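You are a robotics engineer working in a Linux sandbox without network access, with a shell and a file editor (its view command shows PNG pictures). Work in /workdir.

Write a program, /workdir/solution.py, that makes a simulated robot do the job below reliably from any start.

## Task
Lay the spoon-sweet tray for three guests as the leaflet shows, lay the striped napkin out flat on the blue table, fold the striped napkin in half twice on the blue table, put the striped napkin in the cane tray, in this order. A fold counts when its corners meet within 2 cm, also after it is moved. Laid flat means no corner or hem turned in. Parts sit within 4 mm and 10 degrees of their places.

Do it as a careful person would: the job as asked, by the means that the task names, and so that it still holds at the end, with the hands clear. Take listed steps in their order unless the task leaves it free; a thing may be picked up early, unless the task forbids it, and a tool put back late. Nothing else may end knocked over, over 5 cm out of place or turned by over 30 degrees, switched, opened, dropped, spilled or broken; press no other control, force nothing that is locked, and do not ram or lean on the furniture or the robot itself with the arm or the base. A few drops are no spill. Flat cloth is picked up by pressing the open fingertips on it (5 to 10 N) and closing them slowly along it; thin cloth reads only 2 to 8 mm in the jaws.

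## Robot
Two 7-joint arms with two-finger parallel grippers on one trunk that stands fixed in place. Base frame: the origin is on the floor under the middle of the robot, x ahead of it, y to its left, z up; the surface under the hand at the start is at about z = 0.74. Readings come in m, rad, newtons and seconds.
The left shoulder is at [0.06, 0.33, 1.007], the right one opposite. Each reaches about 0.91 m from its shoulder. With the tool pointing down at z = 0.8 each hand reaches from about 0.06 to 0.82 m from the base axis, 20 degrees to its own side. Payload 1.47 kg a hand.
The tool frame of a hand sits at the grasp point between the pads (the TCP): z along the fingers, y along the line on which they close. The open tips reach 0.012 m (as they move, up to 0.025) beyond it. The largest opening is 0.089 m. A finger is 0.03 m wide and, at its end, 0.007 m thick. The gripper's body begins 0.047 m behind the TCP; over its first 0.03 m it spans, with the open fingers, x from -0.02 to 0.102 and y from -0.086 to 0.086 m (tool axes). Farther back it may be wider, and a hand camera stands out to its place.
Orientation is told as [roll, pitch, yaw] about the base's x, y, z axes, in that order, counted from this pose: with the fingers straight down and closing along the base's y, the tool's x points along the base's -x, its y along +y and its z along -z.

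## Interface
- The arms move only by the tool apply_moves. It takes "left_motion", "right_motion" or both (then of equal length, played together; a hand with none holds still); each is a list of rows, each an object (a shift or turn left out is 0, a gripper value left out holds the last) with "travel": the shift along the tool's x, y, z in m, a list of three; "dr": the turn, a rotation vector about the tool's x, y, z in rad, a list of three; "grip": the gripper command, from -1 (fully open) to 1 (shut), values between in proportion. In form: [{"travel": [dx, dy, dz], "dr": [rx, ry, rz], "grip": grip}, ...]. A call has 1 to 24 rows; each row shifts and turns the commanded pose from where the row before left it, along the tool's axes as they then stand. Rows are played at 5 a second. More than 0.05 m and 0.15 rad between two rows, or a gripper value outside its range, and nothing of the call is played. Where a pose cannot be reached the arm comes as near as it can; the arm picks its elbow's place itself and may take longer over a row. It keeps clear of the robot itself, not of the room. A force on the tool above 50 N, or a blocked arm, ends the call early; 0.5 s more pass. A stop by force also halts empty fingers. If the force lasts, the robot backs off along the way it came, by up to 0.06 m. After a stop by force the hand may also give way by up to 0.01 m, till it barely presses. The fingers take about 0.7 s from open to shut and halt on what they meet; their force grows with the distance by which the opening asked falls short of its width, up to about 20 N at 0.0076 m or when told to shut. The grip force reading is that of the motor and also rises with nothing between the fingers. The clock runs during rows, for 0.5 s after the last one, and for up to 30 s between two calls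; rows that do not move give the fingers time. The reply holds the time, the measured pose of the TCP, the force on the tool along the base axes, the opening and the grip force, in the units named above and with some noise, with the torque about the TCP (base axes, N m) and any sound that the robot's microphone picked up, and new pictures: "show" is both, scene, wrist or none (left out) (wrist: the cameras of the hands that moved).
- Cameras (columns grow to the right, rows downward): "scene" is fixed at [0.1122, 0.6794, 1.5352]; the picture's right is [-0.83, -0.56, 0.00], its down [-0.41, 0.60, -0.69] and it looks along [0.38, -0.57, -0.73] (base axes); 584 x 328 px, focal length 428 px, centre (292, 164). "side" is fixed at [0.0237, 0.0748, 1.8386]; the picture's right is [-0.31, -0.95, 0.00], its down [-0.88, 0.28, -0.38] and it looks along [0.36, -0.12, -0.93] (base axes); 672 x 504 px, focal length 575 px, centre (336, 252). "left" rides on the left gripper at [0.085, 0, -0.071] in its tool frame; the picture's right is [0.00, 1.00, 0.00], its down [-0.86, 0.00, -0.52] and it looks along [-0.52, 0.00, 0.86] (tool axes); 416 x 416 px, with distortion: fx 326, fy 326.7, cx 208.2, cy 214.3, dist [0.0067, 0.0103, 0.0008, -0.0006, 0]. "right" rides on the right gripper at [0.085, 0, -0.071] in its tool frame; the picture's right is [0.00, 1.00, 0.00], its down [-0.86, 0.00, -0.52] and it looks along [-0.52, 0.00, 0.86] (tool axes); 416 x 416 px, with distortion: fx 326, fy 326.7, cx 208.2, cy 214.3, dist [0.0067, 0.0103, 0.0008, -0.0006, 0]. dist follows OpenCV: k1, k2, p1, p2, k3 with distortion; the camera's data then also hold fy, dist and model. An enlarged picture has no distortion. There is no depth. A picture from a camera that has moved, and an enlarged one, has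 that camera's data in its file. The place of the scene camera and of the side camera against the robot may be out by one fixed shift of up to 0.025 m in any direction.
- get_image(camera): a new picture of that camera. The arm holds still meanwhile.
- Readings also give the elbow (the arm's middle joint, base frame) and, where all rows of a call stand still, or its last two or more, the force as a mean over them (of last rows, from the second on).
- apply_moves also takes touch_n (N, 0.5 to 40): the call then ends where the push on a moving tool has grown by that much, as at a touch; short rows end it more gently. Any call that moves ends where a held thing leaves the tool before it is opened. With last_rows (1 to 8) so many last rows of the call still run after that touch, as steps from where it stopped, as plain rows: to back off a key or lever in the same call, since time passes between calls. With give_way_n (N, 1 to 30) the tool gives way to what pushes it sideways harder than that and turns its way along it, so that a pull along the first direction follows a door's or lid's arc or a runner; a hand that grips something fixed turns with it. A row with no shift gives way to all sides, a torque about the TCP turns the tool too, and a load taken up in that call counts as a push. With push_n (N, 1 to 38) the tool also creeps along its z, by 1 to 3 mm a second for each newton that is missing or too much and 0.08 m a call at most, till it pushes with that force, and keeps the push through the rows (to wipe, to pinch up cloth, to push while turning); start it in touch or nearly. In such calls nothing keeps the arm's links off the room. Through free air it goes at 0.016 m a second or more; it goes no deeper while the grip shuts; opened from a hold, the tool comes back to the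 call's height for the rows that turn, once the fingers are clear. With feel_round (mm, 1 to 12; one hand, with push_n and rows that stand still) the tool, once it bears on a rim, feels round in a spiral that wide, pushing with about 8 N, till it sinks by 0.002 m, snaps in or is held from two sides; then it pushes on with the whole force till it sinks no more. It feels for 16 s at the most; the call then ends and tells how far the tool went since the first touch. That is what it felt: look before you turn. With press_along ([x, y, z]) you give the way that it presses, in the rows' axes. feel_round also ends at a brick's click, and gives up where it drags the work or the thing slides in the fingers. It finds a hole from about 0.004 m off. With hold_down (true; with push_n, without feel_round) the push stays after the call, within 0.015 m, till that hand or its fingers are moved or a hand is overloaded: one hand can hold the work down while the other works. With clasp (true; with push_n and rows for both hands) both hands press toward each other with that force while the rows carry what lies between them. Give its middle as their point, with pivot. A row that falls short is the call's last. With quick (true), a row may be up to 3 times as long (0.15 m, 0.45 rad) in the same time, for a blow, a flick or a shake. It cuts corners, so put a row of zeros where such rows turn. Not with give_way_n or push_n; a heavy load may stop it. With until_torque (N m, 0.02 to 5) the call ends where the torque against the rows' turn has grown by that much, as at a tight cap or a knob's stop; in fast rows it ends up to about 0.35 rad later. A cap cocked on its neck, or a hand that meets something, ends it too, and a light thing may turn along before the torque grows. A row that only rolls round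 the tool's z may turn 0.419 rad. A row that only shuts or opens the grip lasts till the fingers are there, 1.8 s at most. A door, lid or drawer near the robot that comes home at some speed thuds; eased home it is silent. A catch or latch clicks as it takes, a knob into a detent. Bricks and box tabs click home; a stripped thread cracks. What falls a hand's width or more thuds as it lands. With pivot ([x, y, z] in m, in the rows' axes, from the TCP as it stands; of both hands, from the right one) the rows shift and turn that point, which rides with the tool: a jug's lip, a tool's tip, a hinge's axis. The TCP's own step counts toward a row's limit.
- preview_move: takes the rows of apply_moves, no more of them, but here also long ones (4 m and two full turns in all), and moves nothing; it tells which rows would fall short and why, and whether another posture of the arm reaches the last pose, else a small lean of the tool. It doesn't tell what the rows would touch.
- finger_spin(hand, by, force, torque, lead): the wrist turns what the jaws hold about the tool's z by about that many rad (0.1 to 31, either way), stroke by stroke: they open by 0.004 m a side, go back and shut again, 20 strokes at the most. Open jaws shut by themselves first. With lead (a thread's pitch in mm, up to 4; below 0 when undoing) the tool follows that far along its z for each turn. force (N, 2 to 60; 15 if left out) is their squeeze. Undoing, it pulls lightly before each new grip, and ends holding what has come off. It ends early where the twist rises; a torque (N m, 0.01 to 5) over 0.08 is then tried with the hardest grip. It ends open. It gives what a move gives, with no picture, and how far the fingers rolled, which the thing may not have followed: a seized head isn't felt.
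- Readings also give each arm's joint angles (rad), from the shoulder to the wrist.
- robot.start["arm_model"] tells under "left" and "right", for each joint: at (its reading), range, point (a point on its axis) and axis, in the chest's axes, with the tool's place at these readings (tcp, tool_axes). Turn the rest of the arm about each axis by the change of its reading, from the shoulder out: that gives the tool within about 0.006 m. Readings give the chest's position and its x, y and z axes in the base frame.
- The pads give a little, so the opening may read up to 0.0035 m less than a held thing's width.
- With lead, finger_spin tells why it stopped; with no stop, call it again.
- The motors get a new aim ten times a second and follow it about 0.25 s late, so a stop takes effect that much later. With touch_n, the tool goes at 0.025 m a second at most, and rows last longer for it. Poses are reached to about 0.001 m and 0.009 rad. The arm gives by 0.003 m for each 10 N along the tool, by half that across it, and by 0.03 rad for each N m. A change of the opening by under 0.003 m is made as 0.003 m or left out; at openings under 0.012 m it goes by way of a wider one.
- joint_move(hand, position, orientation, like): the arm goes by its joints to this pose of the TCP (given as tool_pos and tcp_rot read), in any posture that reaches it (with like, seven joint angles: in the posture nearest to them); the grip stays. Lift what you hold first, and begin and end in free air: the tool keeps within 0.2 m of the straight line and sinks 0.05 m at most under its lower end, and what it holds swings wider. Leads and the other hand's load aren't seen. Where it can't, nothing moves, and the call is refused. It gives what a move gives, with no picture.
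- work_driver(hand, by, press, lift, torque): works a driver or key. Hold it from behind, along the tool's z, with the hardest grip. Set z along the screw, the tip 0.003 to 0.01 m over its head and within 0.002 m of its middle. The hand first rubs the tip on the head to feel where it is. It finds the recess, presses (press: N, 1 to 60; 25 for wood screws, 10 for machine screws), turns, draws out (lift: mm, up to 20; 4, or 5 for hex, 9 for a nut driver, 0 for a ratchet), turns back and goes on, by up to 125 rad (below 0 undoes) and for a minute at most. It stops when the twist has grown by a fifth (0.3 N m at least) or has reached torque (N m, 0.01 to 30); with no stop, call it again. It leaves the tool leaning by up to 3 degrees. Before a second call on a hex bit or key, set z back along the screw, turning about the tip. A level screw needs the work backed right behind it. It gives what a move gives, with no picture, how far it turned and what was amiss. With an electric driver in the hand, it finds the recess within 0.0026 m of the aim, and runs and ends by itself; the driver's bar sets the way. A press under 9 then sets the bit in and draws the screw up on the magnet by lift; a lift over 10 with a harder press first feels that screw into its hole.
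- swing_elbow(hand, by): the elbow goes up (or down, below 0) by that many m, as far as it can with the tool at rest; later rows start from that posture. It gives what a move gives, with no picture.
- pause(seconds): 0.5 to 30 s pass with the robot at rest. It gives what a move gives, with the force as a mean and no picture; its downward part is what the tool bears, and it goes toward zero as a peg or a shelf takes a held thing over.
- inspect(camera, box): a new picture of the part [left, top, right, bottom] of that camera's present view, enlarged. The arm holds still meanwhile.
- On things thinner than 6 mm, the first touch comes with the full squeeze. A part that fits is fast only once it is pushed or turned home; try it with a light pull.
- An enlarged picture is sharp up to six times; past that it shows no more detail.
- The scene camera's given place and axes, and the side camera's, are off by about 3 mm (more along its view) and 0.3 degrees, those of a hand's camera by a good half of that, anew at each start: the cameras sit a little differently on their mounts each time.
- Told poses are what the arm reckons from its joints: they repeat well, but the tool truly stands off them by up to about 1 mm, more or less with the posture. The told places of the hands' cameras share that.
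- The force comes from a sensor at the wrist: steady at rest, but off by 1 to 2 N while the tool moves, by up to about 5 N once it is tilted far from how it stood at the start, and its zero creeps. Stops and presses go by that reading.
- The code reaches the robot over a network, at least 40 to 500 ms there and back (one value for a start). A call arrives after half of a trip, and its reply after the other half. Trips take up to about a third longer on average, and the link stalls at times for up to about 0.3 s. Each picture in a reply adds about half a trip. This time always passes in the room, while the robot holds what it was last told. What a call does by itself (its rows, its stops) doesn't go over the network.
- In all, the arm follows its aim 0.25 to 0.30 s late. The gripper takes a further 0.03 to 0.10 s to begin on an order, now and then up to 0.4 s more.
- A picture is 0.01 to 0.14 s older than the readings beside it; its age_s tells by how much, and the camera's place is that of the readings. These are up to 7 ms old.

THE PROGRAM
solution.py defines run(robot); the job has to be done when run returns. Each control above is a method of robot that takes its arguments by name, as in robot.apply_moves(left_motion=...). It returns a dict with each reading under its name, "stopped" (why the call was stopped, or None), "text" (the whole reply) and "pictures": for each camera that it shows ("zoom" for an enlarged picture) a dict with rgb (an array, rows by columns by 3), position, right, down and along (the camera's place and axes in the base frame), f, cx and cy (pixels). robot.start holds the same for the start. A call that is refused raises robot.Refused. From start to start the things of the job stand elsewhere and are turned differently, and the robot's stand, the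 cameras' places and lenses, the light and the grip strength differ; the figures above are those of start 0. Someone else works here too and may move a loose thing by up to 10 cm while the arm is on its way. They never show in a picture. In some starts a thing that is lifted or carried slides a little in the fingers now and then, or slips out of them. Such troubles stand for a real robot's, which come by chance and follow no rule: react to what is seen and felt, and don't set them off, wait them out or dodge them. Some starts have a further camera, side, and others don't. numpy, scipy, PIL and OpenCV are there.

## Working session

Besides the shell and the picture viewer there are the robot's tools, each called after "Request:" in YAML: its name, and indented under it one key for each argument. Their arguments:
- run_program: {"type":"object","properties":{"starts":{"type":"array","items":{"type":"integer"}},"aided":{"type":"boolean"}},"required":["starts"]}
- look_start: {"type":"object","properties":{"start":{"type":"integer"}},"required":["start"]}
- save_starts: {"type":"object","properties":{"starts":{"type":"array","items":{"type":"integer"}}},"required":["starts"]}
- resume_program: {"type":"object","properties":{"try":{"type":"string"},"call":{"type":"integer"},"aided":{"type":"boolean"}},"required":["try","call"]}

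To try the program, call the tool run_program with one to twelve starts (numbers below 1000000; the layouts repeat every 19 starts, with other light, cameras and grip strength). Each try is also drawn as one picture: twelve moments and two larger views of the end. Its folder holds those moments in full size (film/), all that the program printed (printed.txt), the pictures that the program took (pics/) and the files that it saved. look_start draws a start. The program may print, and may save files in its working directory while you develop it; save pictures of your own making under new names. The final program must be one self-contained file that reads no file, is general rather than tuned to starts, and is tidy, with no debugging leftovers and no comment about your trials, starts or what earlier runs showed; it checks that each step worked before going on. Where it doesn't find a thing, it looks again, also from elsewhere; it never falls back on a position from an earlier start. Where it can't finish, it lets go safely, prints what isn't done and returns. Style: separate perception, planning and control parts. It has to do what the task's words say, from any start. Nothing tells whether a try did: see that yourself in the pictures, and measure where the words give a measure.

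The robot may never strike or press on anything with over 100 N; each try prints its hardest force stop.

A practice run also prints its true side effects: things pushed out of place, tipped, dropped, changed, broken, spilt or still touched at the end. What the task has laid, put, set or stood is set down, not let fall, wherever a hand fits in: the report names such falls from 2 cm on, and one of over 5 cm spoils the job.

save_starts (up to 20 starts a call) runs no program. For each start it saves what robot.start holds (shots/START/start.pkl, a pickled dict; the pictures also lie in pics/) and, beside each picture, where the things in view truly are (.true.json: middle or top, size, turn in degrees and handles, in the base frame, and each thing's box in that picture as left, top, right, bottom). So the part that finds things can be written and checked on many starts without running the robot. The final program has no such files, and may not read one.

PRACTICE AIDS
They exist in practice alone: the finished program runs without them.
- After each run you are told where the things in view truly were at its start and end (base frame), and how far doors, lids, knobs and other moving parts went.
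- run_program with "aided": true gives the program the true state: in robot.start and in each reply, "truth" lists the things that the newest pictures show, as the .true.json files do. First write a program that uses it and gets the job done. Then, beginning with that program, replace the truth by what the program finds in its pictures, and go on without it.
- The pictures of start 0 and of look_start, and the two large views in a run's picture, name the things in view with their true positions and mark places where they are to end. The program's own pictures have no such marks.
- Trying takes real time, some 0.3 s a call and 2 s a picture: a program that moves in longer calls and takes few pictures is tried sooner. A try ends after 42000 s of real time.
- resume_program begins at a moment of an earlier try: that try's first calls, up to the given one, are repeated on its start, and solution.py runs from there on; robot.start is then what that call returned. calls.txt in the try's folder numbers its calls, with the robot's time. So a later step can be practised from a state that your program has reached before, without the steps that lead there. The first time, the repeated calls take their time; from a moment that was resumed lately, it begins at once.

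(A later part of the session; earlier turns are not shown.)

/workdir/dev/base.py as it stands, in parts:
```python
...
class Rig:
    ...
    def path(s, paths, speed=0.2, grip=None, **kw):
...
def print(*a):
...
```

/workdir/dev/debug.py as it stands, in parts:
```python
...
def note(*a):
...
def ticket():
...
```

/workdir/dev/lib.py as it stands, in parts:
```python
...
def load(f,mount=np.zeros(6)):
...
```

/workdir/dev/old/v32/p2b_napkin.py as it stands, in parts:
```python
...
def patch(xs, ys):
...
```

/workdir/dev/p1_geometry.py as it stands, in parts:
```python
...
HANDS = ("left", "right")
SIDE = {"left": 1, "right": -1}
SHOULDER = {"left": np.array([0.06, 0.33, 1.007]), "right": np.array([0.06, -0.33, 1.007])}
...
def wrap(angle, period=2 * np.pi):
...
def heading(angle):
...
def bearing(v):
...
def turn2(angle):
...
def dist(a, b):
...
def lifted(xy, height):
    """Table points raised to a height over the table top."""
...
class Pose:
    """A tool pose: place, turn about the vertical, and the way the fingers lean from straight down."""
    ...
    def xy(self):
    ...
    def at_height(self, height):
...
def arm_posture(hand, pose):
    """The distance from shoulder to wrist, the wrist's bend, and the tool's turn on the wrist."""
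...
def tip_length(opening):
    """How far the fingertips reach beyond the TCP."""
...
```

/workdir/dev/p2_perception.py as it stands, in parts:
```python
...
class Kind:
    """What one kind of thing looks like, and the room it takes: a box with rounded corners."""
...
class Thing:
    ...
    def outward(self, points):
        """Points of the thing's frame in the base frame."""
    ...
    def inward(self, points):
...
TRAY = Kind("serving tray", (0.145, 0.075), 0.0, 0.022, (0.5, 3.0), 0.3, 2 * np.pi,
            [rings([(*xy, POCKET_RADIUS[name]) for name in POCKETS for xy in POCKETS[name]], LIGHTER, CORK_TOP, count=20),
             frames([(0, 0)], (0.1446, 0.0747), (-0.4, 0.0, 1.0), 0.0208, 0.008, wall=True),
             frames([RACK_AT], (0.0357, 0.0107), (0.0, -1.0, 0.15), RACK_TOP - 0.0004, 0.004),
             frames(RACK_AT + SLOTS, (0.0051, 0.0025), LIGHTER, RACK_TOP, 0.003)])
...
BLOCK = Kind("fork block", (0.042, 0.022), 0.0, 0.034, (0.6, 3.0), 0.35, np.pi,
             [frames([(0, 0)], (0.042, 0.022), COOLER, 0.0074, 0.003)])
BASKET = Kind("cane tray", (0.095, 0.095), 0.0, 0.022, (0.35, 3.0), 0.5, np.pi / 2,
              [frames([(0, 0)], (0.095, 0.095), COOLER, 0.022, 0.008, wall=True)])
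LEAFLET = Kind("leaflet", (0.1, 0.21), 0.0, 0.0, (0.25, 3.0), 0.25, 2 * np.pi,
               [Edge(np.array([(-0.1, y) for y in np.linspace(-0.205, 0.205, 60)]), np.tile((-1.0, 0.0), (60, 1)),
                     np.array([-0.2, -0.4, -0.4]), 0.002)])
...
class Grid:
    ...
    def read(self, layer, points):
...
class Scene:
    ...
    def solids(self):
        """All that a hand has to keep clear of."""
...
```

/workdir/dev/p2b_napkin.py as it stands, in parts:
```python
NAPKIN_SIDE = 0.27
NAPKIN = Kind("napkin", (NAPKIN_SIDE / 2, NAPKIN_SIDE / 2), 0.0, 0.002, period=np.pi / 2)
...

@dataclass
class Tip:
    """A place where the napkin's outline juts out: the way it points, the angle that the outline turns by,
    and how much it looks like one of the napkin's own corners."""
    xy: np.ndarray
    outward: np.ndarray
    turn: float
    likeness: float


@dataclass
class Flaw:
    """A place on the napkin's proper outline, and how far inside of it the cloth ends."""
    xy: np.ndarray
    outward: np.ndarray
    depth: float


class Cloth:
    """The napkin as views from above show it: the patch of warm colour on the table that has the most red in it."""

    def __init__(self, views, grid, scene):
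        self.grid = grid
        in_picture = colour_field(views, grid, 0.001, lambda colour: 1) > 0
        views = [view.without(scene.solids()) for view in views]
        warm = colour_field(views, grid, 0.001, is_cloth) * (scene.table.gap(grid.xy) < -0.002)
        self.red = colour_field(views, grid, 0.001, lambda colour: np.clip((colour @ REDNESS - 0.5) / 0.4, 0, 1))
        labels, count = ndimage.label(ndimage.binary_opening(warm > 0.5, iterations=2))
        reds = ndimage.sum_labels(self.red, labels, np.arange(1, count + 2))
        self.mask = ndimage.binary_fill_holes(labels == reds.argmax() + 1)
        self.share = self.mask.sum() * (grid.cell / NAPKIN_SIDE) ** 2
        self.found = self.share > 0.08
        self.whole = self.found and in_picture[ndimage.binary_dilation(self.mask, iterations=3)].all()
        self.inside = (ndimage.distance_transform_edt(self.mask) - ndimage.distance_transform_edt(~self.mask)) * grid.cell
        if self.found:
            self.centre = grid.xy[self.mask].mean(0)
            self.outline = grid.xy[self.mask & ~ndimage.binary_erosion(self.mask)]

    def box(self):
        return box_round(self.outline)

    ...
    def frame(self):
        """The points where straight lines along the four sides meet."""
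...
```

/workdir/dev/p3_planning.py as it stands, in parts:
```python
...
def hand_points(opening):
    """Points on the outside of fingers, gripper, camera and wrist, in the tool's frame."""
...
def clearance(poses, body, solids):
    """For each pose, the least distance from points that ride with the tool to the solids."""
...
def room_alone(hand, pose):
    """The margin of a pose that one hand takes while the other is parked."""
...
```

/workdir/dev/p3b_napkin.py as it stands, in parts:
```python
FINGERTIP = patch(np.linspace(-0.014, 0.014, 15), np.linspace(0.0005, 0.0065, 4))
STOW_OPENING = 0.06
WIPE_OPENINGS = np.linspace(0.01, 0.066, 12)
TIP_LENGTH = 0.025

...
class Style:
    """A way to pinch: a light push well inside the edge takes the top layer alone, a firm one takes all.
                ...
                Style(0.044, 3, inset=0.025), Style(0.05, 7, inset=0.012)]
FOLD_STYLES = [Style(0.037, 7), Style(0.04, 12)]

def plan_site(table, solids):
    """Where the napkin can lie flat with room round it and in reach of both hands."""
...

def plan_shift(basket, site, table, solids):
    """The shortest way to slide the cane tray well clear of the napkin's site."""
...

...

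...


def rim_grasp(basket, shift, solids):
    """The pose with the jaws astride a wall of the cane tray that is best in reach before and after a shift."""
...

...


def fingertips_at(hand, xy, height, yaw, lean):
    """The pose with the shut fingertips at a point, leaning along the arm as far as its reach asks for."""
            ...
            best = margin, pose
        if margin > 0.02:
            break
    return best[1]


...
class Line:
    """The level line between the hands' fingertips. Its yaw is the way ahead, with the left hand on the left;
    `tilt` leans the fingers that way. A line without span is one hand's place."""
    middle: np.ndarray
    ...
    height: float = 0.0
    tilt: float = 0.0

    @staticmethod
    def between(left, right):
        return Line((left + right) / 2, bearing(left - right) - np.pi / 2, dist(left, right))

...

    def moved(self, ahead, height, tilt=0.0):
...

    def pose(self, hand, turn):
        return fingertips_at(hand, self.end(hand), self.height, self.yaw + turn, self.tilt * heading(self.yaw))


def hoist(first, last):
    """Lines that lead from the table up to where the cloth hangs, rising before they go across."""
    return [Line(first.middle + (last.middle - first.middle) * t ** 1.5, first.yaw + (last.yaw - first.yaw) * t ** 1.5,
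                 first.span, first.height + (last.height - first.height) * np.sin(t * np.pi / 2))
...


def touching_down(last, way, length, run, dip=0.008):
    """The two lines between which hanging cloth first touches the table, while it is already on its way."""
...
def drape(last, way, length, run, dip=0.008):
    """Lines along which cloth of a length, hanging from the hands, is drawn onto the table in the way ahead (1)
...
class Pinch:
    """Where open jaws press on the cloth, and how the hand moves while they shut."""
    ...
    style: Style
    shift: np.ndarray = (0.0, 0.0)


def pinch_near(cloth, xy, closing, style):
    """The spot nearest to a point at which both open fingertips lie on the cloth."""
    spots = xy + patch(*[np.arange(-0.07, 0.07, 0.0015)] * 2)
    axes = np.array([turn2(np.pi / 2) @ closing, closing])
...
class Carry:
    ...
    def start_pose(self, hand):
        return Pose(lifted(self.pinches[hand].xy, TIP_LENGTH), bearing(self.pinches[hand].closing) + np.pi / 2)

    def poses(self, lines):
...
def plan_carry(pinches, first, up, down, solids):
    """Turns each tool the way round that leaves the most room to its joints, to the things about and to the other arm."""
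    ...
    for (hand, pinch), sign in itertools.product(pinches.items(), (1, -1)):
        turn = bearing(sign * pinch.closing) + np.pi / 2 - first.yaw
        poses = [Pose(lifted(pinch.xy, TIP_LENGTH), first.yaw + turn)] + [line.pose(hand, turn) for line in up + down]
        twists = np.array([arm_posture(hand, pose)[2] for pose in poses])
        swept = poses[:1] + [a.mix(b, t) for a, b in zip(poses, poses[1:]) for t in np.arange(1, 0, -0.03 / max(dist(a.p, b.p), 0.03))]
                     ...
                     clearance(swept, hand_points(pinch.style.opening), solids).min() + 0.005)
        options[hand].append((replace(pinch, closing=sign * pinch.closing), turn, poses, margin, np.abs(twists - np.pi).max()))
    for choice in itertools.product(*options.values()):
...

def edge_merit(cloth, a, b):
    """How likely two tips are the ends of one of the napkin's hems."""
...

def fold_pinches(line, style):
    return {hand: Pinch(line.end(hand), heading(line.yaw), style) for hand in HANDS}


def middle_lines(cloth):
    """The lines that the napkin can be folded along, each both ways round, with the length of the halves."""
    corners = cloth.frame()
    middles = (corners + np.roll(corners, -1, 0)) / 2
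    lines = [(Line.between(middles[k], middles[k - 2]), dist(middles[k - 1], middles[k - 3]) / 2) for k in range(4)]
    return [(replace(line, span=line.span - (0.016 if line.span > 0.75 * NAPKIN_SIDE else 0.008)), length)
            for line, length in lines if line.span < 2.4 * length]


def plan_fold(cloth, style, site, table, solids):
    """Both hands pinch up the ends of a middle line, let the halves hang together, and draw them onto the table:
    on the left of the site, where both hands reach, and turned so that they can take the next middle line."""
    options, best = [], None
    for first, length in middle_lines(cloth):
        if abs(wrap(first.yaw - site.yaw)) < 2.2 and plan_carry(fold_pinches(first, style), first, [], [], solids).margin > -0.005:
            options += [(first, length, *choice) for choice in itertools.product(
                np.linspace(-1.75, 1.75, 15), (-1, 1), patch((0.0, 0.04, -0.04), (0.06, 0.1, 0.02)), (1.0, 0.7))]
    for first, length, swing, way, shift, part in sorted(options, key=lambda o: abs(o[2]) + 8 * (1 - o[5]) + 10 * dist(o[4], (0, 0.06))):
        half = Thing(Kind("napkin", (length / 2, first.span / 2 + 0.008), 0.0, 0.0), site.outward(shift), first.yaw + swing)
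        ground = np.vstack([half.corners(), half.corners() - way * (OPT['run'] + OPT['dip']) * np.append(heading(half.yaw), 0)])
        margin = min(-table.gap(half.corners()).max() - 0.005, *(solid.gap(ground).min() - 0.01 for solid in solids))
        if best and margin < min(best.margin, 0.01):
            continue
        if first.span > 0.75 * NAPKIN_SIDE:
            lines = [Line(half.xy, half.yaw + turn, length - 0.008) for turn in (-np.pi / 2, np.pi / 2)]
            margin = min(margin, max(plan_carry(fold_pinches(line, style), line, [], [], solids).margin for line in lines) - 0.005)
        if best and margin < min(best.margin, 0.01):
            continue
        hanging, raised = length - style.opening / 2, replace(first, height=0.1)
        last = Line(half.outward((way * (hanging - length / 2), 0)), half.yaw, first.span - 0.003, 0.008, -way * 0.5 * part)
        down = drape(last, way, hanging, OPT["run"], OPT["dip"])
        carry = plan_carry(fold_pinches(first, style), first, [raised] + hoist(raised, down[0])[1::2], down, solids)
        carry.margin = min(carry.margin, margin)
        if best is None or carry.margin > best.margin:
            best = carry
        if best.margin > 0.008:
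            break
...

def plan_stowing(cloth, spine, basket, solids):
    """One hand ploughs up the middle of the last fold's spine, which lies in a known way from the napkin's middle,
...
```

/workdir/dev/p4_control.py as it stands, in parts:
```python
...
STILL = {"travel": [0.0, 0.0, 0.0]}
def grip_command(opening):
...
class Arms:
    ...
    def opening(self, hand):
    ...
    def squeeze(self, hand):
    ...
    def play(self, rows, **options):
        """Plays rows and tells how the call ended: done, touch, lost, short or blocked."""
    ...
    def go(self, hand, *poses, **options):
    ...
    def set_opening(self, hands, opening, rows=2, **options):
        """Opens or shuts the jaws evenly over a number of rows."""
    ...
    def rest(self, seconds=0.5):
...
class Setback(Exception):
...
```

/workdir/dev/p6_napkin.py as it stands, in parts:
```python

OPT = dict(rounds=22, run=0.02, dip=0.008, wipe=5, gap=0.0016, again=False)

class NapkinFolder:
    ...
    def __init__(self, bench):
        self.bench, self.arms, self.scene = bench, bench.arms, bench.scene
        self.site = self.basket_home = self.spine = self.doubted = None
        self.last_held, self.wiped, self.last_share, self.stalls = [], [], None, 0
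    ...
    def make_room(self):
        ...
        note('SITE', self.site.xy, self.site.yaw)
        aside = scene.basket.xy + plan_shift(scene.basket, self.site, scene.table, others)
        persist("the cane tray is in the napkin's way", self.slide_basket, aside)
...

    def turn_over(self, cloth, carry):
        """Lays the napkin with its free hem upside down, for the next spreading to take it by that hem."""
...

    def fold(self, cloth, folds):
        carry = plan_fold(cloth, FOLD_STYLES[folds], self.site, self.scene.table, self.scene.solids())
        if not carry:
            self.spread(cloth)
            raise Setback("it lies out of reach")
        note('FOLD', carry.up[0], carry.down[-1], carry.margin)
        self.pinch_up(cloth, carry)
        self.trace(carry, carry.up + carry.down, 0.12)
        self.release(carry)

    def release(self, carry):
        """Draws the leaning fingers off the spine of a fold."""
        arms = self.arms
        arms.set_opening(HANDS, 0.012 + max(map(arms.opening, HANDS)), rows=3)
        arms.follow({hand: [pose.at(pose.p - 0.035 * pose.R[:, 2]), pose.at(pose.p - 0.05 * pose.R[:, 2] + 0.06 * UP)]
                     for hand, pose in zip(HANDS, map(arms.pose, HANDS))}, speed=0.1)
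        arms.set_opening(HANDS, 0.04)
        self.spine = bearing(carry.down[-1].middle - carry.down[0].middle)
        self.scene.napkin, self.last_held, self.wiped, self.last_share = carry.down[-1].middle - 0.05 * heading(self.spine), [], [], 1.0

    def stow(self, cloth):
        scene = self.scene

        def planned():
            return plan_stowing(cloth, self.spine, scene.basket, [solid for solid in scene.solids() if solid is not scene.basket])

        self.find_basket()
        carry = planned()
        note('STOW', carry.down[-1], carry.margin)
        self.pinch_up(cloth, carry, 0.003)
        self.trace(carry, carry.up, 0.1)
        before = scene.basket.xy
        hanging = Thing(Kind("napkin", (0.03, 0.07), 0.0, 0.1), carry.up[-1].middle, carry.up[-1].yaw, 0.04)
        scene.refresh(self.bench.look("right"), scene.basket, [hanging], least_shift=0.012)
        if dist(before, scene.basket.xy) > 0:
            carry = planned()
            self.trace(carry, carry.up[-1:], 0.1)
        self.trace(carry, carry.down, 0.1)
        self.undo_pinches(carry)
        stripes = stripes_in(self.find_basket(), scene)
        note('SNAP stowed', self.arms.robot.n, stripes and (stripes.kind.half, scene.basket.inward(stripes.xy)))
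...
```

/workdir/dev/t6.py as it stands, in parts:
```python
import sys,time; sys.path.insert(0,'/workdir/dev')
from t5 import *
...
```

View /workdir/v/a.png

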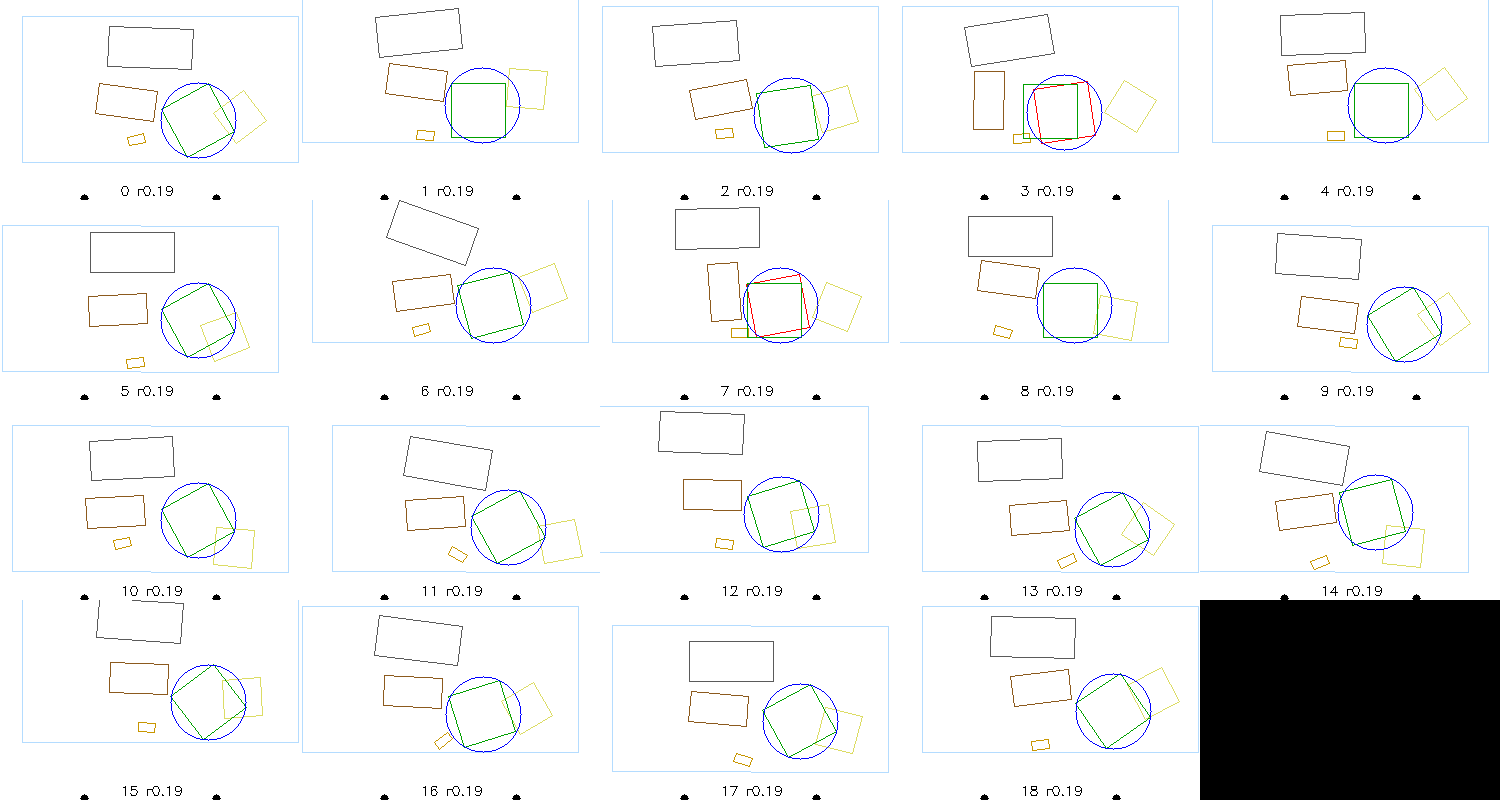

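```bash
cd /workdir; mkdir -p dev/old/v35; cp dev/p*.py dev/old/v35/; cat dev/ed.py; cat > /tmp/e1.py <<'EOF'
import sys; sys.path.insert(0,'/workdir/dev')
from ed import *
P3='/workdir/dev/p3b_napkin.py'; P6='/workdir/dev/p6_napkin.py'; P2='/workdir/dev/p2b_napkin.py'
def rep(f,a,b):
    s=open(f).read(); assert s.count(a)==1,(f,a,s.count(a)); open(f,'w').write(s.replace(a,b))
def between(f,a,b,new):
    s=open(f).read(); i=s.index(a); j=s.index(b,i); open(f,'w').write(s[:i]+new+s[j:])
rep(P3,'STOW_OPENING = 0.06\n','STOW_OPENING = 0.06\nPRESS_OPENING = 0.07\n')
rep(P3,'FOLD_STYLES = [Style(0.037, 7), Style(0.04, 12)]','FOLD_STYLES = [Style(0.037, 7, inset=0.008), Style(0.06, 10, inset=0.014)]')
between(P3,'def plan_shift(','def rim_grasp(','''@dataclass
class Lane:
    """The room in which the napkin is slid about: a spot where it can turn round, the nearest place
    on the table's front edge, and the way that leads over that edge."""
    pivot: np.ndarray
    brink: np.ndarray
    yaw: float

    def gap(self, points):
        way = Thing(Kind("lane", (dist(self.pivot, self.brink) / 2, NAPKIN_SIDE / 2), 0.0, 0.0), (self.pivot + self.brink) / 2, self.yaw)
        return np.minimum(np.linalg.norm(points[..., :2] - self.pivot, axis=-1) - NAPKIN_SIDE / np.sqrt(2), way.gap(points))


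def plan_lane(site, table, solids):
    yaw, outlines = np.pi + wrap(table.yaw, np.pi / 2), np.vstack([solid.corners() for solid in solids])

    def lane_from(pivot):
        spots = pivot + np.outer(np.arange(0, 0.6, 0.002), heading(yaw))
        return Lane(pivot, spots[(table.gap(spots) < 0).sum()], yaw)

    def merit(lane):
        room = min(lane.gap(outlines).min(), *(solid.gap(lane.pivot) - NAPKIN_SIDE / np.sqrt(2) for solid in solids))
        return min(room, 0.012) - 0.1 * dist(lane.pivot, site.xy)

    return max(map(lane_from, site.xy + patch(*[np.arange(-0.08, 0.081, 0.008)] * 2)), key=merit)


def plan_shift(basket, site, lane, table, solids):
    """The shortest way to slide the cane tray well clear of the napkin's site and lane."""
    shifts = [length * heading(angle) for length in np.arange(0, 0.3, 0.01) for angle in np.arange(-2.4, 0.0, 0.15)]

    def room(shift):
        halfway, end = (Thing(BASKET, basket.xy + part * shift, basket.yaw) for part in (0.5, 1.0))
        edge = np.vstack([halfway.corners(), end.corners()])
        return min(site.gap(end.corners()).min() - 0.08, lane.gap(end.corners()).min() - 0.02,
                   end.gap(lane.pivot) - NAPKIN_SIDE / np.sqrt(2) - 0.02, 2 * (0.03 - table.gap(edge).max()),
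                   0.66 - dist(end.xy, SHOULDER["right"][:2]), *(solid.gap(edge).min() - 0.01 for solid in solids), 0.0)

    return max(shifts, key=room)


''')
rep(P3,'        if margin > 0.02:\n            break\n    return best[1]','        if margin > 0.012:\n            break\n    return best[1]')
rep(P3,'''    `tilt` leans the fingers that way. A line without span is one hand's place."""''','''    `tilt` leans the fingers that way, and `splay` toward each other. A line without span is one hand's place."""''')
rep(P3,'    tilt: float = 0.0\n\n    @staticmethod','    tilt: float = 0.0\n    splay: float = 0.0\n\n    @staticmethod')
rep(P3,'''    def pose(self, hand, turn):
        return fingertips_at(hand, self.end(hand), self.height, self.yaw + turn, self.tilt * heading(self.yaw))
''','''    def lean(self, hand):
        return turn2(self.yaw) @ (self.tilt, -SIDE[hand] * self.splay)

    def pose(self, hand, turn):
        return fingertips_at(hand, self.end(hand), self.height, self.yaw + turn, self.lean(hand))
''')
between(P3,'    return [Line(first.middle + (last.middle','def touching_down','''    return [replace(first, middle=first.middle + (last.middle - first.middle) * t ** 1.5, yaw=first.yaw + (last.yaw - first.yaw) * t ** 1.5,
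                    height=first.height + (last.height - first.height) * np.sin(t * np.pi / 2))
            for t in np.linspace(0, 1, 7)[1:]]


''')
rep(P3,'''    shift: np.ndarray = (0.0, 0.0)
''','''    shift: np.ndarray = (0.0, 0.0)
    lean: np.ndarray = (0.0, 0.0)

    def pose(self, hand):
        return fingertips_at(hand, self.xy, 0.0, bearing(self.closing) + np.pi / 2, np.array(self.lean))
''')
rep(P3,'''        return Pose(lifted(self.pinches[hand].xy, TIP_LENGTH), bearing(self.pinches[hand].closing) + np.pi / 2)
''','''        return self.pinches[hand].pose(hand)
''')
rep(P3,'''        turn = bearing(sign * pinch.closing) + np.pi / 2 - first.yaw
        poses = [Pose(lifted(pinch.xy, TIP_LENGTH), first.yaw + turn)] + [line.pose(hand, turn) for line in up + down]
''','''        pinch = replace(pinch, closing=sign * pinch.closing)
        turn = bearing(pinch.closing) + np.pi / 2 - first.yaw
        poses = [pinch.pose(hand)] + [line.pose(hand, turn) for line in up + down]
''')
rep(P3,'options[hand].append((replace(pinch, closing=sign * pinch.closing), turn,','options[hand].append((pinch, turn,')
between(P3,'def fold_pinches(','def plan_stowing(','''def fold_pinches(line, style):
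    return {hand: Pinch(line.end(hand), heading(line.yaw), style, lean=line.lean(hand)) for hand in HANDS}


def held_line(line, style):
    """The stretch of a middle line that the fingertips hold; over a short one the hands lean apart."""
    return replace(line, span=line.span - 2 * style.inset, splay=0.06 * (line.span < 0.75 * NAPKIN_SIDE))


def middle_lines(cloth):
    """The lines that the napkin can be folded along, each both ways round, with the length of the halves."""
    corners = cloth.frame()
    middles = (corners + np.roll(corners, -1, 0)) / 2
    lines = [(Line.between(middles[k], middles[k - 2]), dist(middles[k - 1], middles[k - 3]) / 2) for k in range(4)]
    return [(line, length) for line, length in lines if line.span < 2.4 * length]


def pinch_margin(line, style, solids):
    return plan_carry(fold_pinches(line, style), line, [replace(line, height=0.12)], [], solids).margin


def plan_fold(cloth, folds, site, table, solids):
    """Both hands pinch up the ends of a middle line, let the halves hang together, and draw them onto the table:
    on the left of the site, where both hands reach, and turned so that they can take the next middle line."""
    style, options, best = FOLD_STYLES[folds], [], None
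    for line, length in middle_lines(cloth):
        first = held_line(line, style)
        if abs(wrap(first.yaw - site.yaw)) < 2.2 and pinch_margin(first, style, solids) > -0.005:
            options += [(first, length, *choice) for choice in itertools.product(
                np.linspace(-1.75, 1.75, 15), (-1, 1), patch((0.0, 0.04, -0.04), (0.06, 0.1, 0.02)), (1.0, 0.7))]
    for first, length, swing, way, shift, part in sorted(options, key=lambda o: abs(o[2]) + 8 * (1 - o[5]) + 10 * dist(o[4], (0, 0.06))):
        half = Thing(Kind("napkin", (length / 2, first.span / 2 + style.inset), 0.0, 0.0), site.outward(shift), first.yaw + swing)
        ground = np.vstack([half.corners(), half.corners() - way * (OPT['run'] + OPT['dip']) * np.append(heading(half.yaw), 0)])
        margin = min(-table.gap(half.corners()).max() - 0.005, *(solid.gap(ground).min() - 0.01 for solid in solids))
        if best and margin < min(best.margin, 0.01):
            continue
        if folds == 0:
            lines = [held_line(Line(half.xy, half.yaw + turn, length), FOLD_STYLES[1]) for turn in (-np.pi / 2, np.pi / 2)]
            margin = min(margin, max(pinch_margin(line, FOLD_STYLES[1], solids) for line in lines) - 0.003)
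        if best and margin < min(best.margin, 0.01):
            continue
        hanging = length - style.opening / 2
        last = Line(half.outward((way * (hanging - length / 2), 0)), half.yaw, first.span - 0.003, 0.008, -way * 0.5 * part, first.splay)
        down, raised = drape(last, way, hanging, OPT["run"], OPT["dip"]), replace(first, height=hanging + 0.026)
        up = [raised] + hoist(raised, replace(down[0], height=raised.height))[1::2]
        carry = plan_carry(fold_pinches(first, style), first, up, down[1:], solids)
        carry.margin = min(carry.margin, margin)
        if best is None or carry.margin > best.margin:
            best = carry
        if best.margin > 0.008:
            break
    return best


''')
rep(P3,'def edge_merit(','''@dataclass
class Slide:
    """The poses through which open jaws that press on the napkin take it over the table."""
    hand: str
    poses: list
    margin: float


def plan_slide(stops, solids):
    """One hand presses near the napkin's middle and takes it from stop to stop."""
    places = stops[:1] + [Thing(NAPKIN, a.xy + (b.xy - a.xy) * t, a.yaw + (b.yaw - a.yaw) * t) for a, b in zip(stops, stops[1:])
                          for t in np.linspace(0, 1, int(abs(b.yaw - a.yaw) / 0.3) + 2)[1:]]
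    slides = []
    for hand, turn in itertools.product(HANDS[::-1], np.arange(4) * np.pi / 2):
        poses = [Pose(lifted(place.xy, tip_length(PRESS_OPENING)), place.yaw + turn) for place in places]
        twists = np.array([arm_posture(hand, pose)[2] for pose in poses])
        slides.append(Slide(hand, poses, min(*(room_alone(hand, pose) for pose in poses), 2 - np.abs(np.diff(twists)).max(),
                                             clearance(poses, hand_points(PRESS_OPENING), solids).min())))
    return max(slides, key=lambda slide: min(slide.margin, 0.015))


def plan_smoothing(napkin, outward, overhang, site, lane, solids):
    """The napkin is slid until the hem that faces `outward` hangs over the table's edge, and back to its site."""
    turn, slides = wrap(lane.yaw - outward), []
    out = Thing(NAPKIN, lane.brink + (overhang - NAPKIN_SIDE / 2) * heading(lane.yaw), napkin.yaw + turn)
    home = Thing(NAPKIN, site.xy, out.yaw + wrap(site.yaw - out.yaw, np.pi / 2))
    before, between, after = (Thing(NAPKIN, lane.pivot, yaw) for yaw in (napkin.yaw, out.yaw, home.yaw))
    return plan_slide([napkin, before, between, out, between, after, home], solids)


def edge_merit(''')
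rep(P6,'''        aside = scene.basket.xy + plan_shift(scene.basket, self.site, scene.table, others)''','''        self.lane = plan_lane(self.site, scene.table, others)
        aside = scene.basket.xy + plan_shift(scene.basket, self.site, self.lane, scene.table, others)''')
rep(P6,'self.site = self.basket_home','self.site = self.lane = self.basket_home')
rep(P6,'    def turn_over(self, cloth, carry):','''    def slide(self, cloth, slide):
        arms, hand = self.arms, slide.hand
        note('SLIDE', hand, slide.margin)
        self.bench.take_turn(hand)
        self.come_over(cloth, {hand: slide.poses[0]}, PRESS_OPENING)
        self.touch_down(hand)
        arms.play({hand: [STILL] * 3}, push_n=OPT['press'])
        arms.go(hand, *(pose.at_height(arms.pose(hand).height) for pose in slide.poses[1:]), speed=OPT['pace'], push_n=OPT['press'])
        self.scene.napkin = arms.pose(hand).xy
        self.rise([hand])

    def turn_over(self, cloth, carry):''')
rep(P6,"again=False)","again=False, press=6, pace=0.08, clamp=0.005, ridge=0.02)")
between(P6,'    def fold(self, cloth, folds):','    def release(','''    def fold(self, cloth, folds):
        carry = plan_fold(cloth, folds, self.site, self.scene.table, self.scene.solids())
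        if not carry:
            self.spread(cloth)
            raise Setback("it lies out of reach")
        note('FOLD', carry.up[0], carry.down[-1], carry.margin)
        (self.clamp_ridge if folds else self.pinch_up)(cloth, carry)
        self.trace(carry, carry.up + carry.down, 0.12)
        self.release(carry)

    def clamp_ridge(self, cloth, carry):
        """The hand at the first fold's spine pinches up a ridge of both layers, and the other one clamps
        that ridge at the open side, where a pinch on the table would leave the lower layer behind."""
        arms, style = self.arms, carry.pinches["left"].style
        loose, spined = sorted(HANDS, key=lambda hand: carry.pinches[hand].xy @ heading(self.spine))
        self.come_over(cloth, {hand: carry.start_pose(hand) for hand in HANDS}, style.opening)
        arms.go(loose, arms.pose(loose).at_height(0.075), opening=style.opening + 0.01)
        self.touch_down(spined)
        if self.shut(spined, push_n=style.push):
            arms.go(spined, arms.pose(spined).moved(up=OPT['ridge']), speed=0.04)
            for lower in (OPT['clamp'], OPT['ridge'] - 0.003):
                arms.go(loose, carry.start_pose(loose).at_height(arms.pose(spined).height - lower), speed=0.06)
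                held = self.shut(loose)
                note('PINCH', *['%s%.1f' % (hand[0], 1000 * arms.opening(hand)) for hand in (spined, loose)], carry.margin, style)
                if held:
                    return
                arms.set_opening([loose], style.opening + 0.01)
        self.undo_pinches(carry)
        raise Setback("the jaws missed it")

    def shut(self, hand, **press):
        """Shuts the jaws slowly, with less push where cloth jams them. Tells whether they hold some."""
        arms = self.arms
        openings = np.linspace(arms.opening(hand), 0.014, int((arms.opening(hand) - 0.014) / 0.006) + 1)[1:]
        arms.play({hand: [STILL] * 3 * len(press) + [dict(STILL, grip=grip_command(opening)) for opening in (*openings, 0.0)]}, **press)
        if arms.squeeze(hand) < 15:
            arms.play({hand: [dict(STILL, grip=1.0)] * 2}, **{name: 2 for name in press})
        return arms.opening(hand) > 0.0012

''')
rep(P6,"self.spine = bearing(carry.down[-1].middle - carry.down[0].middle)","self.spine = bearing(carry.down[-1].middle - carry.down[0].middle)")
EOF
python3 /tmp/e1.py
cat > dev/t37.py <<'EOF'
import sys; sys.path.insert(0,'/workdir/dev')
from t6 import *
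T=[]; k=200
px=lambda p:np.int32(np.c_[(0.75-np.atleast_2d(p)[:,1])*k,(1.05-np.atleast_2d(p)[:,0])*k])
for n in range(19):
    t0=time.time(); S=scene(n); others=[s for s in S.solids() if s is not S.basket]
    site=plan_site(S.table,others); lane=plan_lane(site,S.table,others); t1=time.time()
    sh=plan_shift(S.basket,site,lane,S.table,others); S.basket.xy=S.basket.xy+sh
    o=np.vstack([s.corners() for s in others])
    sl=[plan_smoothing(site,site.yaw+k*np.pi/2,0.08,site,lane,S.solids()) for k in range(4)]
    t2=time.time(); c=Sq(site,0.137); f=plan_fold(c,0,site,S.table,S.solids()); t3=time.time()
    sp=bearing(f.down[-1].middle-f.down[0].middle); h=Thing(NAPKIN,f.down[-1].middle-0.05*heading(sp),sp)
    g=plan_fold(Sq(h,np.array([0.071,0.14])),1,site,S.table,S.solids())
    lean=lambda f:max(dist(p.lean,l.lean(h)) for h,ps in f.poses(f.up+f.down).items() for p,l in zip(ps,f.up+f.down))
    print(n,'piv',(lane.pivot-site.xy).round(3),'brink',lane.brink.round(2),'room %.3f bask %.3f %.3f'%(lane.gap(o).min(),lane.gap(S.basket.corners()).min(),S.table.gap(S.basket.corners()).max()),sh.round(2),*['%s%.3f'%(s.hand[0],s.margin) for s in sl],'F %.3f/%.1f'%(f.margin,lean(f)),g and '%.3f/%.1f'%(g.margin,lean(g)),'t %.1f %.1f %.1f %.1f'%(t1-t0,t2-t1,t3-t2,time.time()-t3))
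EOF
OMP_NUM_THREADS=1 python3 dev/t37.py
```

```text
def sub(f,a,b,n=1):
    f='/workdir/dev/'+f; s=open(f).read(); assert s.count(a)>=1,(f,a); open(f,'w').write(s.replace(a,b) if n==0 else s.replace(a,b,n))
def cut(f,a,b,new):
    f='/workdir/dev/'+f; s=open(f).read(); i=s.index(a); j=s.index(b,i) if b else len(s); open(f,'w').write(s[:i]+new+s[j:])
0 piv [-0. -0.] brink [ 0.24 -0.24] room 0.033 bask 0.032 -0.020 [ 0.03 -0.14] l0.024 l0.024 l0.024 l0.024 F 0.008/0.0 0.011/0.0 t 2.0 0.4 0.5 3.5
1 piv [-0.008 -0.016] brink [ 0.34 -0.16] room 0.012 bask 0.020 -0.064 [-0.01 -0.09] r0.021 r0.021 r0.021 r0.021 F 0.009/0.0 0.008/0.0 t 1.9 0.4 4.3 0.2
2 piv [-0.    -0.024] brink [ 0.29 -0.21] room 0.013 bask 0.023 0.002 [-0.01 -0.1 ] l0.036 l0.036 l0.036 l0.036 F 0.014/0.0 0.012/0.2 t 2.0 0.4 1.3 3.4
3 piv [-0. -0.] brink [ 0.29 -0.07] room 0.011 bask 0.028 -0.088 [-0.01 -0.02] r0.022 r0.022 r0.022 r0.022 F 0.011/0.2 0.020/0.0 t 1.9 0.4 0.3 0.1
4 piv [-0.008 -0.008] brink [ 0.34 -0.16] room 0.015 bask 0.033 -0.053 [-0.03 -0.05] r0.020 r0.020 r0.020 r0.020 F 0.009/0.0 0.016/0.0 t 1.9 0.4 4.7 0.2
5 piv [-0. -0.] brink [ 0.19 -0.24] room 0.064 bask 0.045 0.012 [ 0.22 -0.15] l0.024 l0.024 l0.024 l0.024 F 0.008/0.0 0.011/0.0 t 2.0 0.4 0.4 3.4
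6 piv [-0.    -0.024] brink [ 0.34 -0.23] room 0.017 bask 0.031 -0.041 [-0.   -0.06] r0.018 r0.018 r0.018 r0.018 F 0.008/0.1 0.010/0.3 t 1.9 0.4 0.5 6.0
7 piv [-0.    -0.024] brink [ 0.34 -0.16] room 0.015 bask 0.022 -0.057 [ 0.   -0.06] r0.020 r0.020 r0.020 r0.020 F 0.009/0.2 0.015/0.0 t 1.9 0.4 2.0 1.3
8 piv [-0.008 -0.016] brink [ 0.34 -0.12] room 0.012 bask 0.047 0.013 [-0.02 -0.1 ] r0.023 r0.023 r0.023 r0.023 F 0.015/0.1 0.015/0.0 t 1.9 0.4 3.8 1.5
9 piv [-0. -0.] brink [ 0.19 -0.27] room 0.056 bask 0.032 0.024 [ 0.09 -0.11] l0.008 l0.008 l0.008 l0.008 F 0.008/0.0 0.009/0.1 t 1.9 0.4 1.2 3.1
10 piv [-0. -0.] brink [ 0.19 -0.24] room 0.055 bask 0.043 -0.027 [ 0.05 -0.14] l0.024 l0.024 l0.024 l0.024 F 0.008/0.0 0.011/0.0 t 2.0 0.4 0.4 3.2
11 piv [-0. -0.] brink [ 0.19 -0.29] room 0.021 bask 0.041 -0.046 [ 0.03 -0.08] l-0.003 l-0.003 l-0.003 l-0.003 F 0.008/0.0 0.013/0.0 t 1.9 0.3 9.6 9.6
12 piv [-0.    -0.008] brink [ 0.29 -0.16] room 0.018 bask 0.021 0.005 [ 0.01 -0.17] r0.016 r0.016 r0.016 r0.016 F 0.010/0.3 0.010/0.0 t 1.9 0.4 0.3 0.3
13 piv [-0. -0.] brink [ 0.19 -0.31] room 0.020 bask 0.032 0.019 [ 0.15 -0.14] l-0.011 l-0.011 l-0.011 l-0.011 F 0.006/0.0 0.011/0.2 t 1.9 0.3 8.6 9.7
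14 piv [-0.    -0.024] brink [ 0.19 -0.14] room 0.018 bask 0.034 -0.036 [ 0.01 -0.17] l0.038 l0.038 l0.038 l0.038 F 0.016/0.3 0.011/0.0 t 1.9 0.4 1.1 0.5
15 piv [-0. -0.] brink [ 0.34 -0.29] room 0.018 bask 0.037 -0.031 [-0.03 -0.15] r0.017 r0.017 r0.017 r0.017 F 0.008/0.0 0.004/0.4 t 2.0 0.4 4.8 20.0
16 piv [ 0.008 -0.008] brink [ 0.29 -0.17] room 0.013 bask 0.022 -0.023 [ 0.04 -0.1 ] r0.016 r0.016 r0.016 r0.016 F 0.009/0.1 0.012/0.2 t 1.9 0.4 1.5 3.4
17 piv [-0. -0.] brink [ 0.19 -0.25] room 0.047 bask 0.046 -0.023 [-0.02 -0.11] l0.020 l0.020 l0.020 l0.020 F 0.010/0.0 0.013/0.0 t 2.1 0.4 0.9 2.0
18 piv [-0. -0.] brink [ 0.29 -0.32] room 0.024 bask 0.026 0.016 [-0.01 -0.11] r0.014 r0.014 r0.014 r0.014 F 0.009/0.0 0.007/0.4 t 1.9 0.3 1.6 19.5
```

```bash
cd /workdir; cat >> dev/ed.py <<'EOF'
P1,P2,P2B,P3,P3B,P4,P5,P6,P9=['/workdir/dev/'+f for f in 'p1_geometry.py p2_perception.py p2b_napkin.py p3_planning.py p3b_napkin.py p4_control.py p5_tray.py p6_napkin.py p9_run.py'.split()]
def rep(f,a,b):
    s=open(f).read(); assert s.count(a)==1,(f,a,s.count(a)); open(f,'w').write(s.replace(a,b))
def between(f,a,b,new):
    s=open(f).read(); i=s.index(a); j=s.index(b,i) if b else len(s); open(f,'w').write(s[:i]+new+s[j:])
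EOF
cat > /tmp/e2.py <<'EOF'
import sys; sys.path.insert(0,'/workdir/dev')
from ed import *
between(P3B,'    slides = []\n    for hand, turn in itertools.product(HANDS[::-1], np.arange(4)','def plan_smoothing','''    nearest, slides = min(stops, key=lambda stop: stop.xy[0]), []
    for off, hand, turn in itertools.product((0.0, 0.025, 0.05), HANDS[::-1], np.arange(4) * np.pi / 2):
        spot = nearest.inward(nearest.xy + (off, 0.0))
        poses = [Pose(lifted(place.outward(spot), tip_length(PRESS_OPENING)), place.yaw + turn) for place in places]
        twists = np.array([arm_posture(hand, pose)[2] for pose in poses])
        slides.append(Slide(hand, poses, min(*(room_alone(hand, pose) for pose in poses), 2 - np.abs(np.diff(twists)).max(),
                                             clearance(poses, hand_points(PRESS_OPENING), solids).min())))
        if slides[-1].margin > 0.012:
            break
    return max(slides, key=lambda slide: slide.margin)


''')
EOF
python3 /tmp/e2.py; OMP_NUM_THREADS=1 python3 dev/t37.py | cut -c1-130 | sed -n '10p;12p;14p'
cat > dev/xs.py <<'EOF'
import os, pickle
NAME = '220'
def restore(robot, name):
    B = Bench(robot); B.arms.rest(); f = '/workdir/dev/state_%s.pk' % name
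    if os.path.exists(f):
        st = pickle.load(open(f, 'rb')); B.scene.napkin = st.pop('napkin')
        for k, v in st.items():
            kind = {'table': None, 'tray': TRAY, 'block': BLOCK, 'basket': BASKET, 'leaflet': LEAFLET}[k]
            setattr(B.scene, k, Thing(kind or Kind('table', v[2], 0, 0), v[0], v[1]))
    else:
        B.survey(); pickle.dump(dict({k: (t.xy, t.yaw, t.kind.half) for k in ('table', 'tray', 'block', 'basket', 'leaflet') for t in [getattr(B.scene, k)]}, napkin=B.scene.napkin), open(f, 'wb'))
    return B
def run(robot):
    V = ticket(); robot.tag = 'cloth'
    B = restore(robot, NAME); F = NapkinFolder(B); S = B.scene; A = B.arms
    others = [s for s in S.solids() if s is not S.basket]
    F.site = plan_site(S.table, others); F.lane = plan_lane(F.site, S.table, others); note('TRAY DONE', F.lane, F.lane.gap(S.basket.corners()).min())
    for turn in (0, np.pi, np.pi / 2):
        cloth = F.view(); box = cloth.box(); nap = Thing(NAPKIN, box.xy, box.yaw)
        outward = F.lane.yaw + wrap(box.yaw - F.lane.yaw, np.pi / 2) + turn
        s = plan_smoothing(nap, outward, 0.08, F.site, F.lane, S.solids())
        F.slide(cloth, s)
    F.view()
EOF
rm -f dev/tickets/*; python3 dev/build.py dev/xs.py; python3 dev/t10.py 4 300 '036_start220:102,119,138,158'
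```

```text
9 piv [-0. -0.] brink [ 0.19 -0.27] room 0.056 bask 0.032 0.024 [ 0.09 -0.11] l0.008 l0.008 l0.008 l0.008 F 0.008/0.0 0.009/0.1 t 
11 piv [-0. -0.] brink [ 0.19 -0.29] room 0.021 bask 0.041 -0.046 [ 0.03 -0.08] l-0.003 l-0.003 l-0.003 l-0.003 F 0.008/0.0 0.013/
13 piv [-0. -0.] brink [ 0.19 -0.31] room 0.020 bask 0.032 0.019 [ 0.15 -0.14] r-0.005 r-0.005 r-0.005 r-0.005 F 0.006/0.0 0.011/0
```

Request:
resume_program:
  try: "036_start220"
  call: 102
  aided: true

```text
start 220: the program ran to its end; ended at 390 s after 62 calls; force stops 0; side effects: none; picture: runs/044_start220/film.png
truly, at the start (base frame, m): serving tray middle [0.482, 0.072, 0.761], turned 94.0 degrees; guest glass middle [0.336, 0.218, 0.778], turned 171.0 degrees; sweet dish middle [0.223, 0.32, 0.756], turned 101.0 degrees; sweet fork middle [0.287, -0.017, 0.8], turned -121.0 degrees; guest glass middle [0.441, 0.291, 0.778], turned -178.0 degrees; sweet dish middle [0.2, 0.152, 0.756], turned 153.0 degrees; sweet fork middle [0.275, -0.037, 0.8], turned -121.0 degrees; guest glass middle [0.612, 0.31, 0.778], turned 138.0 degrees; sweet dish middle [0.249, -0.154, 0.756], turned 73.0 degrees; sweet fork middle [0.267, -0.061, 0.8], turned -121.0 degrees; fig sweet jar middle [0.335, 0.07, 0.774], turned -103.0 degrees; striped napkin middle [0.431, -0.24, 0.755], its own corners [[0.339, -0.176, 0.741], [0.362, -0.22, 0.741], [0.525, -0.277, 0.741], [0.466, -0.127, 0.741]], 35% lying open; blue table top [0.555, -0.1, 0.74], turned 90.0 degrees; cane tray top [0.342, -0.549, 0.745], turned 101.0 degrees; fork block middle [0.277, -0.039, 0.757], turned -121.0 degrees; leaflet middle [0.734, 0.01, 0.873], turned -100.0 degrees
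truly, at the end (base frame, m): serving tray middle [0.482, 0.072, 0.761], turned 94.0 degrees; guest glass middle [0.336, 0.218, 0.778], turned 171.0 degrees; sweet dish middle [0.223, 0.32, 0.756], turned 101.0 degrees; sweet fork middle [0.287, -0.017, 0.8], turned -121.0 degrees; guest glass middle [0.441, 0.291, 0.778], turned -178.0 degrees; sweet dish middle [0.2, 0.152, 0.756], turned 153.0 degrees; sweet fork middle [0.275, -0.037, 0.8], turned -121.0 degrees; guest glass middle [0.612, 0.31, 0.778], turned 138.0 degrees; sweet dish middle [0.249, -0.154, 0.756], turned 73.0 degrees; sweet fork middle [0.267, -0.061, 0.8], turned -121.0 degrees; fig sweet jar middle [0.335, 0.07, 0.774], turned -103.0 degrees; striped napkin middle [0.428, -0.29, 0.744], its own corners [[0.374, -0.47, 0.741], [0.567, -0.333, 0.741], [0.423, -0.149, 0.741], [0.273, -0.23, 0.749]], 76% lying open; blue table top [0.555, -0.1, 0.74], turned 90.0 degrees; cane tray top [0.375, -0.632, 0.745], turned 101.0 degrees
```

```bash
cd /workdir; grep -v 'park\|survey' runs/044_start220/log.txt | cut -c1-170 | tail -48; N=$(grep 'SNAP view' runs/044_start220/log.txt | awk '{print $3}' | paste -sd,); python3 dev/t10.py 4 330 "044_start220:$N"
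```

```text
  #1 t239/368 rest<restore L P(0.2502 0.6187 h0.3598 y4.11 l0.00,0.00) F[0.9,-0.5,0.0] w0.0376 g0 R P(0.4063 -0.2929 h0.3619 y3.25 l0.34,0.03) F[0.4,-0.1,-0.3] w0.0885 g0
TRAY DONE Lane(pivot=array([ 0.416, -0.332]), brink=array([ 0.174, -0.332]), yaw=np.float64(3.141592653589793)) 0.0013
  #29 t306/436 travel<view R P(0.4094 -0.2909 h0.3618 y3.25 l0.34,0.04) F[0.0,-0.2,0.2] w0.0885 g0
  #30 pic right look<view [[0.242,-0.253,0.741],[0.347,-0.439,0.741],[0.566,-0.29,0.741],[0.482,-0.121,0.741]] 0.86
SNAP view 30 share 0.89 box [247 276] d 3 T 0.86 [214, 265, 189, 274, 326, 345] z [1 1 1 1]
SLIDE right -0.022
  #31 t310/439 travel<come_over<slide R P(0.4655 -0.2659 h0.1298 y2.08 l-0.01,0.01) F[0.0,0.0,0.1] w0.0703 g0
  #32 pic right look<come_over<slide [[0.242,-0.253,0.741],[0.347,-0.439,0.741],[0.566,-0.29,0.741],[0.482,-0.121,0.741]] 0.86
  #33 t312/441 come_over<slide R P(0.4656 -0.2678 h0.0424 y2.08 l0.00,-0.01) F[0.2,-0.1,0.3] w0.0703 g0
  #34 t314/444 touch_down<slide R P(0.4665 -0.2680 h0.0195 y2.08 l0.00,-0.00) F[0.2,-0.1,0.8] w0.0703 g0 touch
  #35 t316/447 slide R P(0.4668 -0.2679 h0.0192 y2.08 l0.00,-0.00) F[-0.8,-0.6,6.5] w0.0711 g2
  #36 t322/464 slide R P(0.3568 -0.3318 h0.0194 y1.57 l-0.00,0.00) F[-0.9,0.5,5.5] w0.0711 g2
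  #37 t326/474 slide R P(0.4604 -0.2692 h0.0194 y2.06 l0.00,-0.00) F[0.3,-1.8,6.6] w0.0711 g2
  #38 t328/477 rise<slide R P(0.4587 -0.2684 h0.0863 y2.06 l-0.00,-0.00) F[-0.1,0.2,0.1] w0.0707 g0
  #39 t331/479 travel<view R P(0.4490 -0.2724 h0.3619 y3.29 l0.34,0.05) F[-0.2,0.1,0.0] w0.0889 g0
  #40 pic right look<view [[0.238,-0.245,0.741],[0.332,-0.44,0.741],[0.557,-0.297,0.741],[0.48,-0.124,0.741]] 0.86
SNAP view 40 share 0.90 box [249 278] d 4 T 0.86 [216, 267, 189, 271, 323, 349] z [1 1 1 1]
SLIDE right -0.022
  #41 t338/484 travel<come_over<slide R P(0.3775 -0.3106 h0.0980 y0.69 l0.03,0.00) F[0.4,-0.2,0.0] w0.0699 g0
  #42 t339/485 travel<come_over<slide R P(0.3712 -0.3138 h0.0755 y0.46 l0.00,0.00) F[0.3,0.2,0.3] w0.0699 g0
  #43 pic right look<come_over<slide [[0.238,-0.245,0.741],[0.332,-0.44,0.741],[0.557,-0.297,0.741],[0.48,-0.124,0.741]] 0.86
  #44 t341/487 come_over<slide R P(0.3696 -0.3150 h0.0412 y0.46 l-0.00,0.00) F[0.4,0.0,0.3] w0.0695 g0
  #45 t343/490 touch_down<slide R P(0.3703 -0.3148 h0.0200 y0.47 l-0.00,-0.00) F[0.2,0.5,1.6] w0.0699 g0 touch
  #46 t345/492 slide R P(0.3705 -0.3150 h0.0196 y0.46 l-0.00,0.00) F[-0.8,0.2,7.0] w0.0707 g1
  #47 t350/508 slide R P(0.4568 -0.3610 h0.0196 y2.54 l0.00,-0.01) F[-0.8,-0.7,5.4] w0.0703 g2
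  #48 t356/527 slide R P(0.3712 -0.3322 h0.0195 y3.14 l-0.00,-0.00) F[-1.3,-0.3,5.4] w0.0703 g2
  #49 t360/536 slide R P(0.4607 -0.2697 h0.0191 y3.64 l0.00,-0.01) F[-0.1,-2.0,7.6] w0.0711 g2
  #50 t361/539 rise<slide R P(0.4590 -0.2679 h0.0871 y3.64 l0.00,-0.01) F[0.3,0.0,0.5] w0.0699 g0
  #51 t364/541 travel<view R P(0.4517 -0.2724 h0.3619 y3.30 l0.33,0.05) F[0.2,0.3,0.0] w0.0889 g0
  #52 pic right look<view [[0.587,-0.35,0.741],[0.459,-0.149,0.741],[0.276,-0.261,0.741],[0.335,-0.437,0.75]] 0.79
SNAP view 52 share 0.83 box [240 273] d 5 T 0.79 [238, 215, 186, 267, 323, 314] z [ 1  1  1 10]
SLIDE right -0.022
  #53 t368/544 travel<come_over<slide R P(0.4041 -0.2396 h0.0753 y3.50 l-0.00,0.00) F[0.1,0.2,0.5] w0.0695 g0
  #54 pic right look<come_over<slide [[0.587,-0.35,0.741],[0.459,-0.149,0.741],[0.276,-0.261,0.741],[0.335,-0.437,0.75]] 0.79
  #55 t369/546 come_over<slide R P(0.4039 -0.2408 h0.0418 y3.50 l0.00,0.00) F[0.1,0.2,0.4] w0.0699 g0
  #56 t372/552 touch_down<slide R P(0.4038 -0.2406 h0.0204 y3.50 l0.00,0.00) F[-0.2,0.1,0.9] w0.0699 g1 touch
  #57 t373/557 slide R P(0.4042 -0.2401 h0.0197 y3.50 l0.00,0.00) F[-1.6,-0.4,6.7] w0.0707 g2
  #58 t379/581 slide R P(0.3601 -0.3323 h0.0195 y1.57 l0.01,-0.00) F[2.1,0.3,6.4] w0.0707 g2
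  #59 t384/600 slide R P(0.4613 -0.2703 h0.0195 y2.07 l0.01,-0.01) F[0.0,-1.7,5.9] w0.0707 g2
  #60 t386/603 rise<slide R P(0.4595 -0.2689 h0.0860 y2.07 l0.00,-0.00) F[0.4,0.1,0.3] w0.0695 g0
  #61 t389/606 travel<view R P(0.4515 -0.2717 h0.3629 y3.29 l0.34,0.05) F[0.1,0.3,-0.1] w0.0889 g0
  #62 pic right look<view [[0.374,-0.47,0.741],[0.567,-0.333,0.741],[0.423,-0.149,0.741],[0.273,-0.23,0.749]] 0.76
SNAP view 62 share 0.80 box [238 270] d 8 T 0.76 [237, 234, 171, 261, 325, 312] z [1 1 1 9]
```

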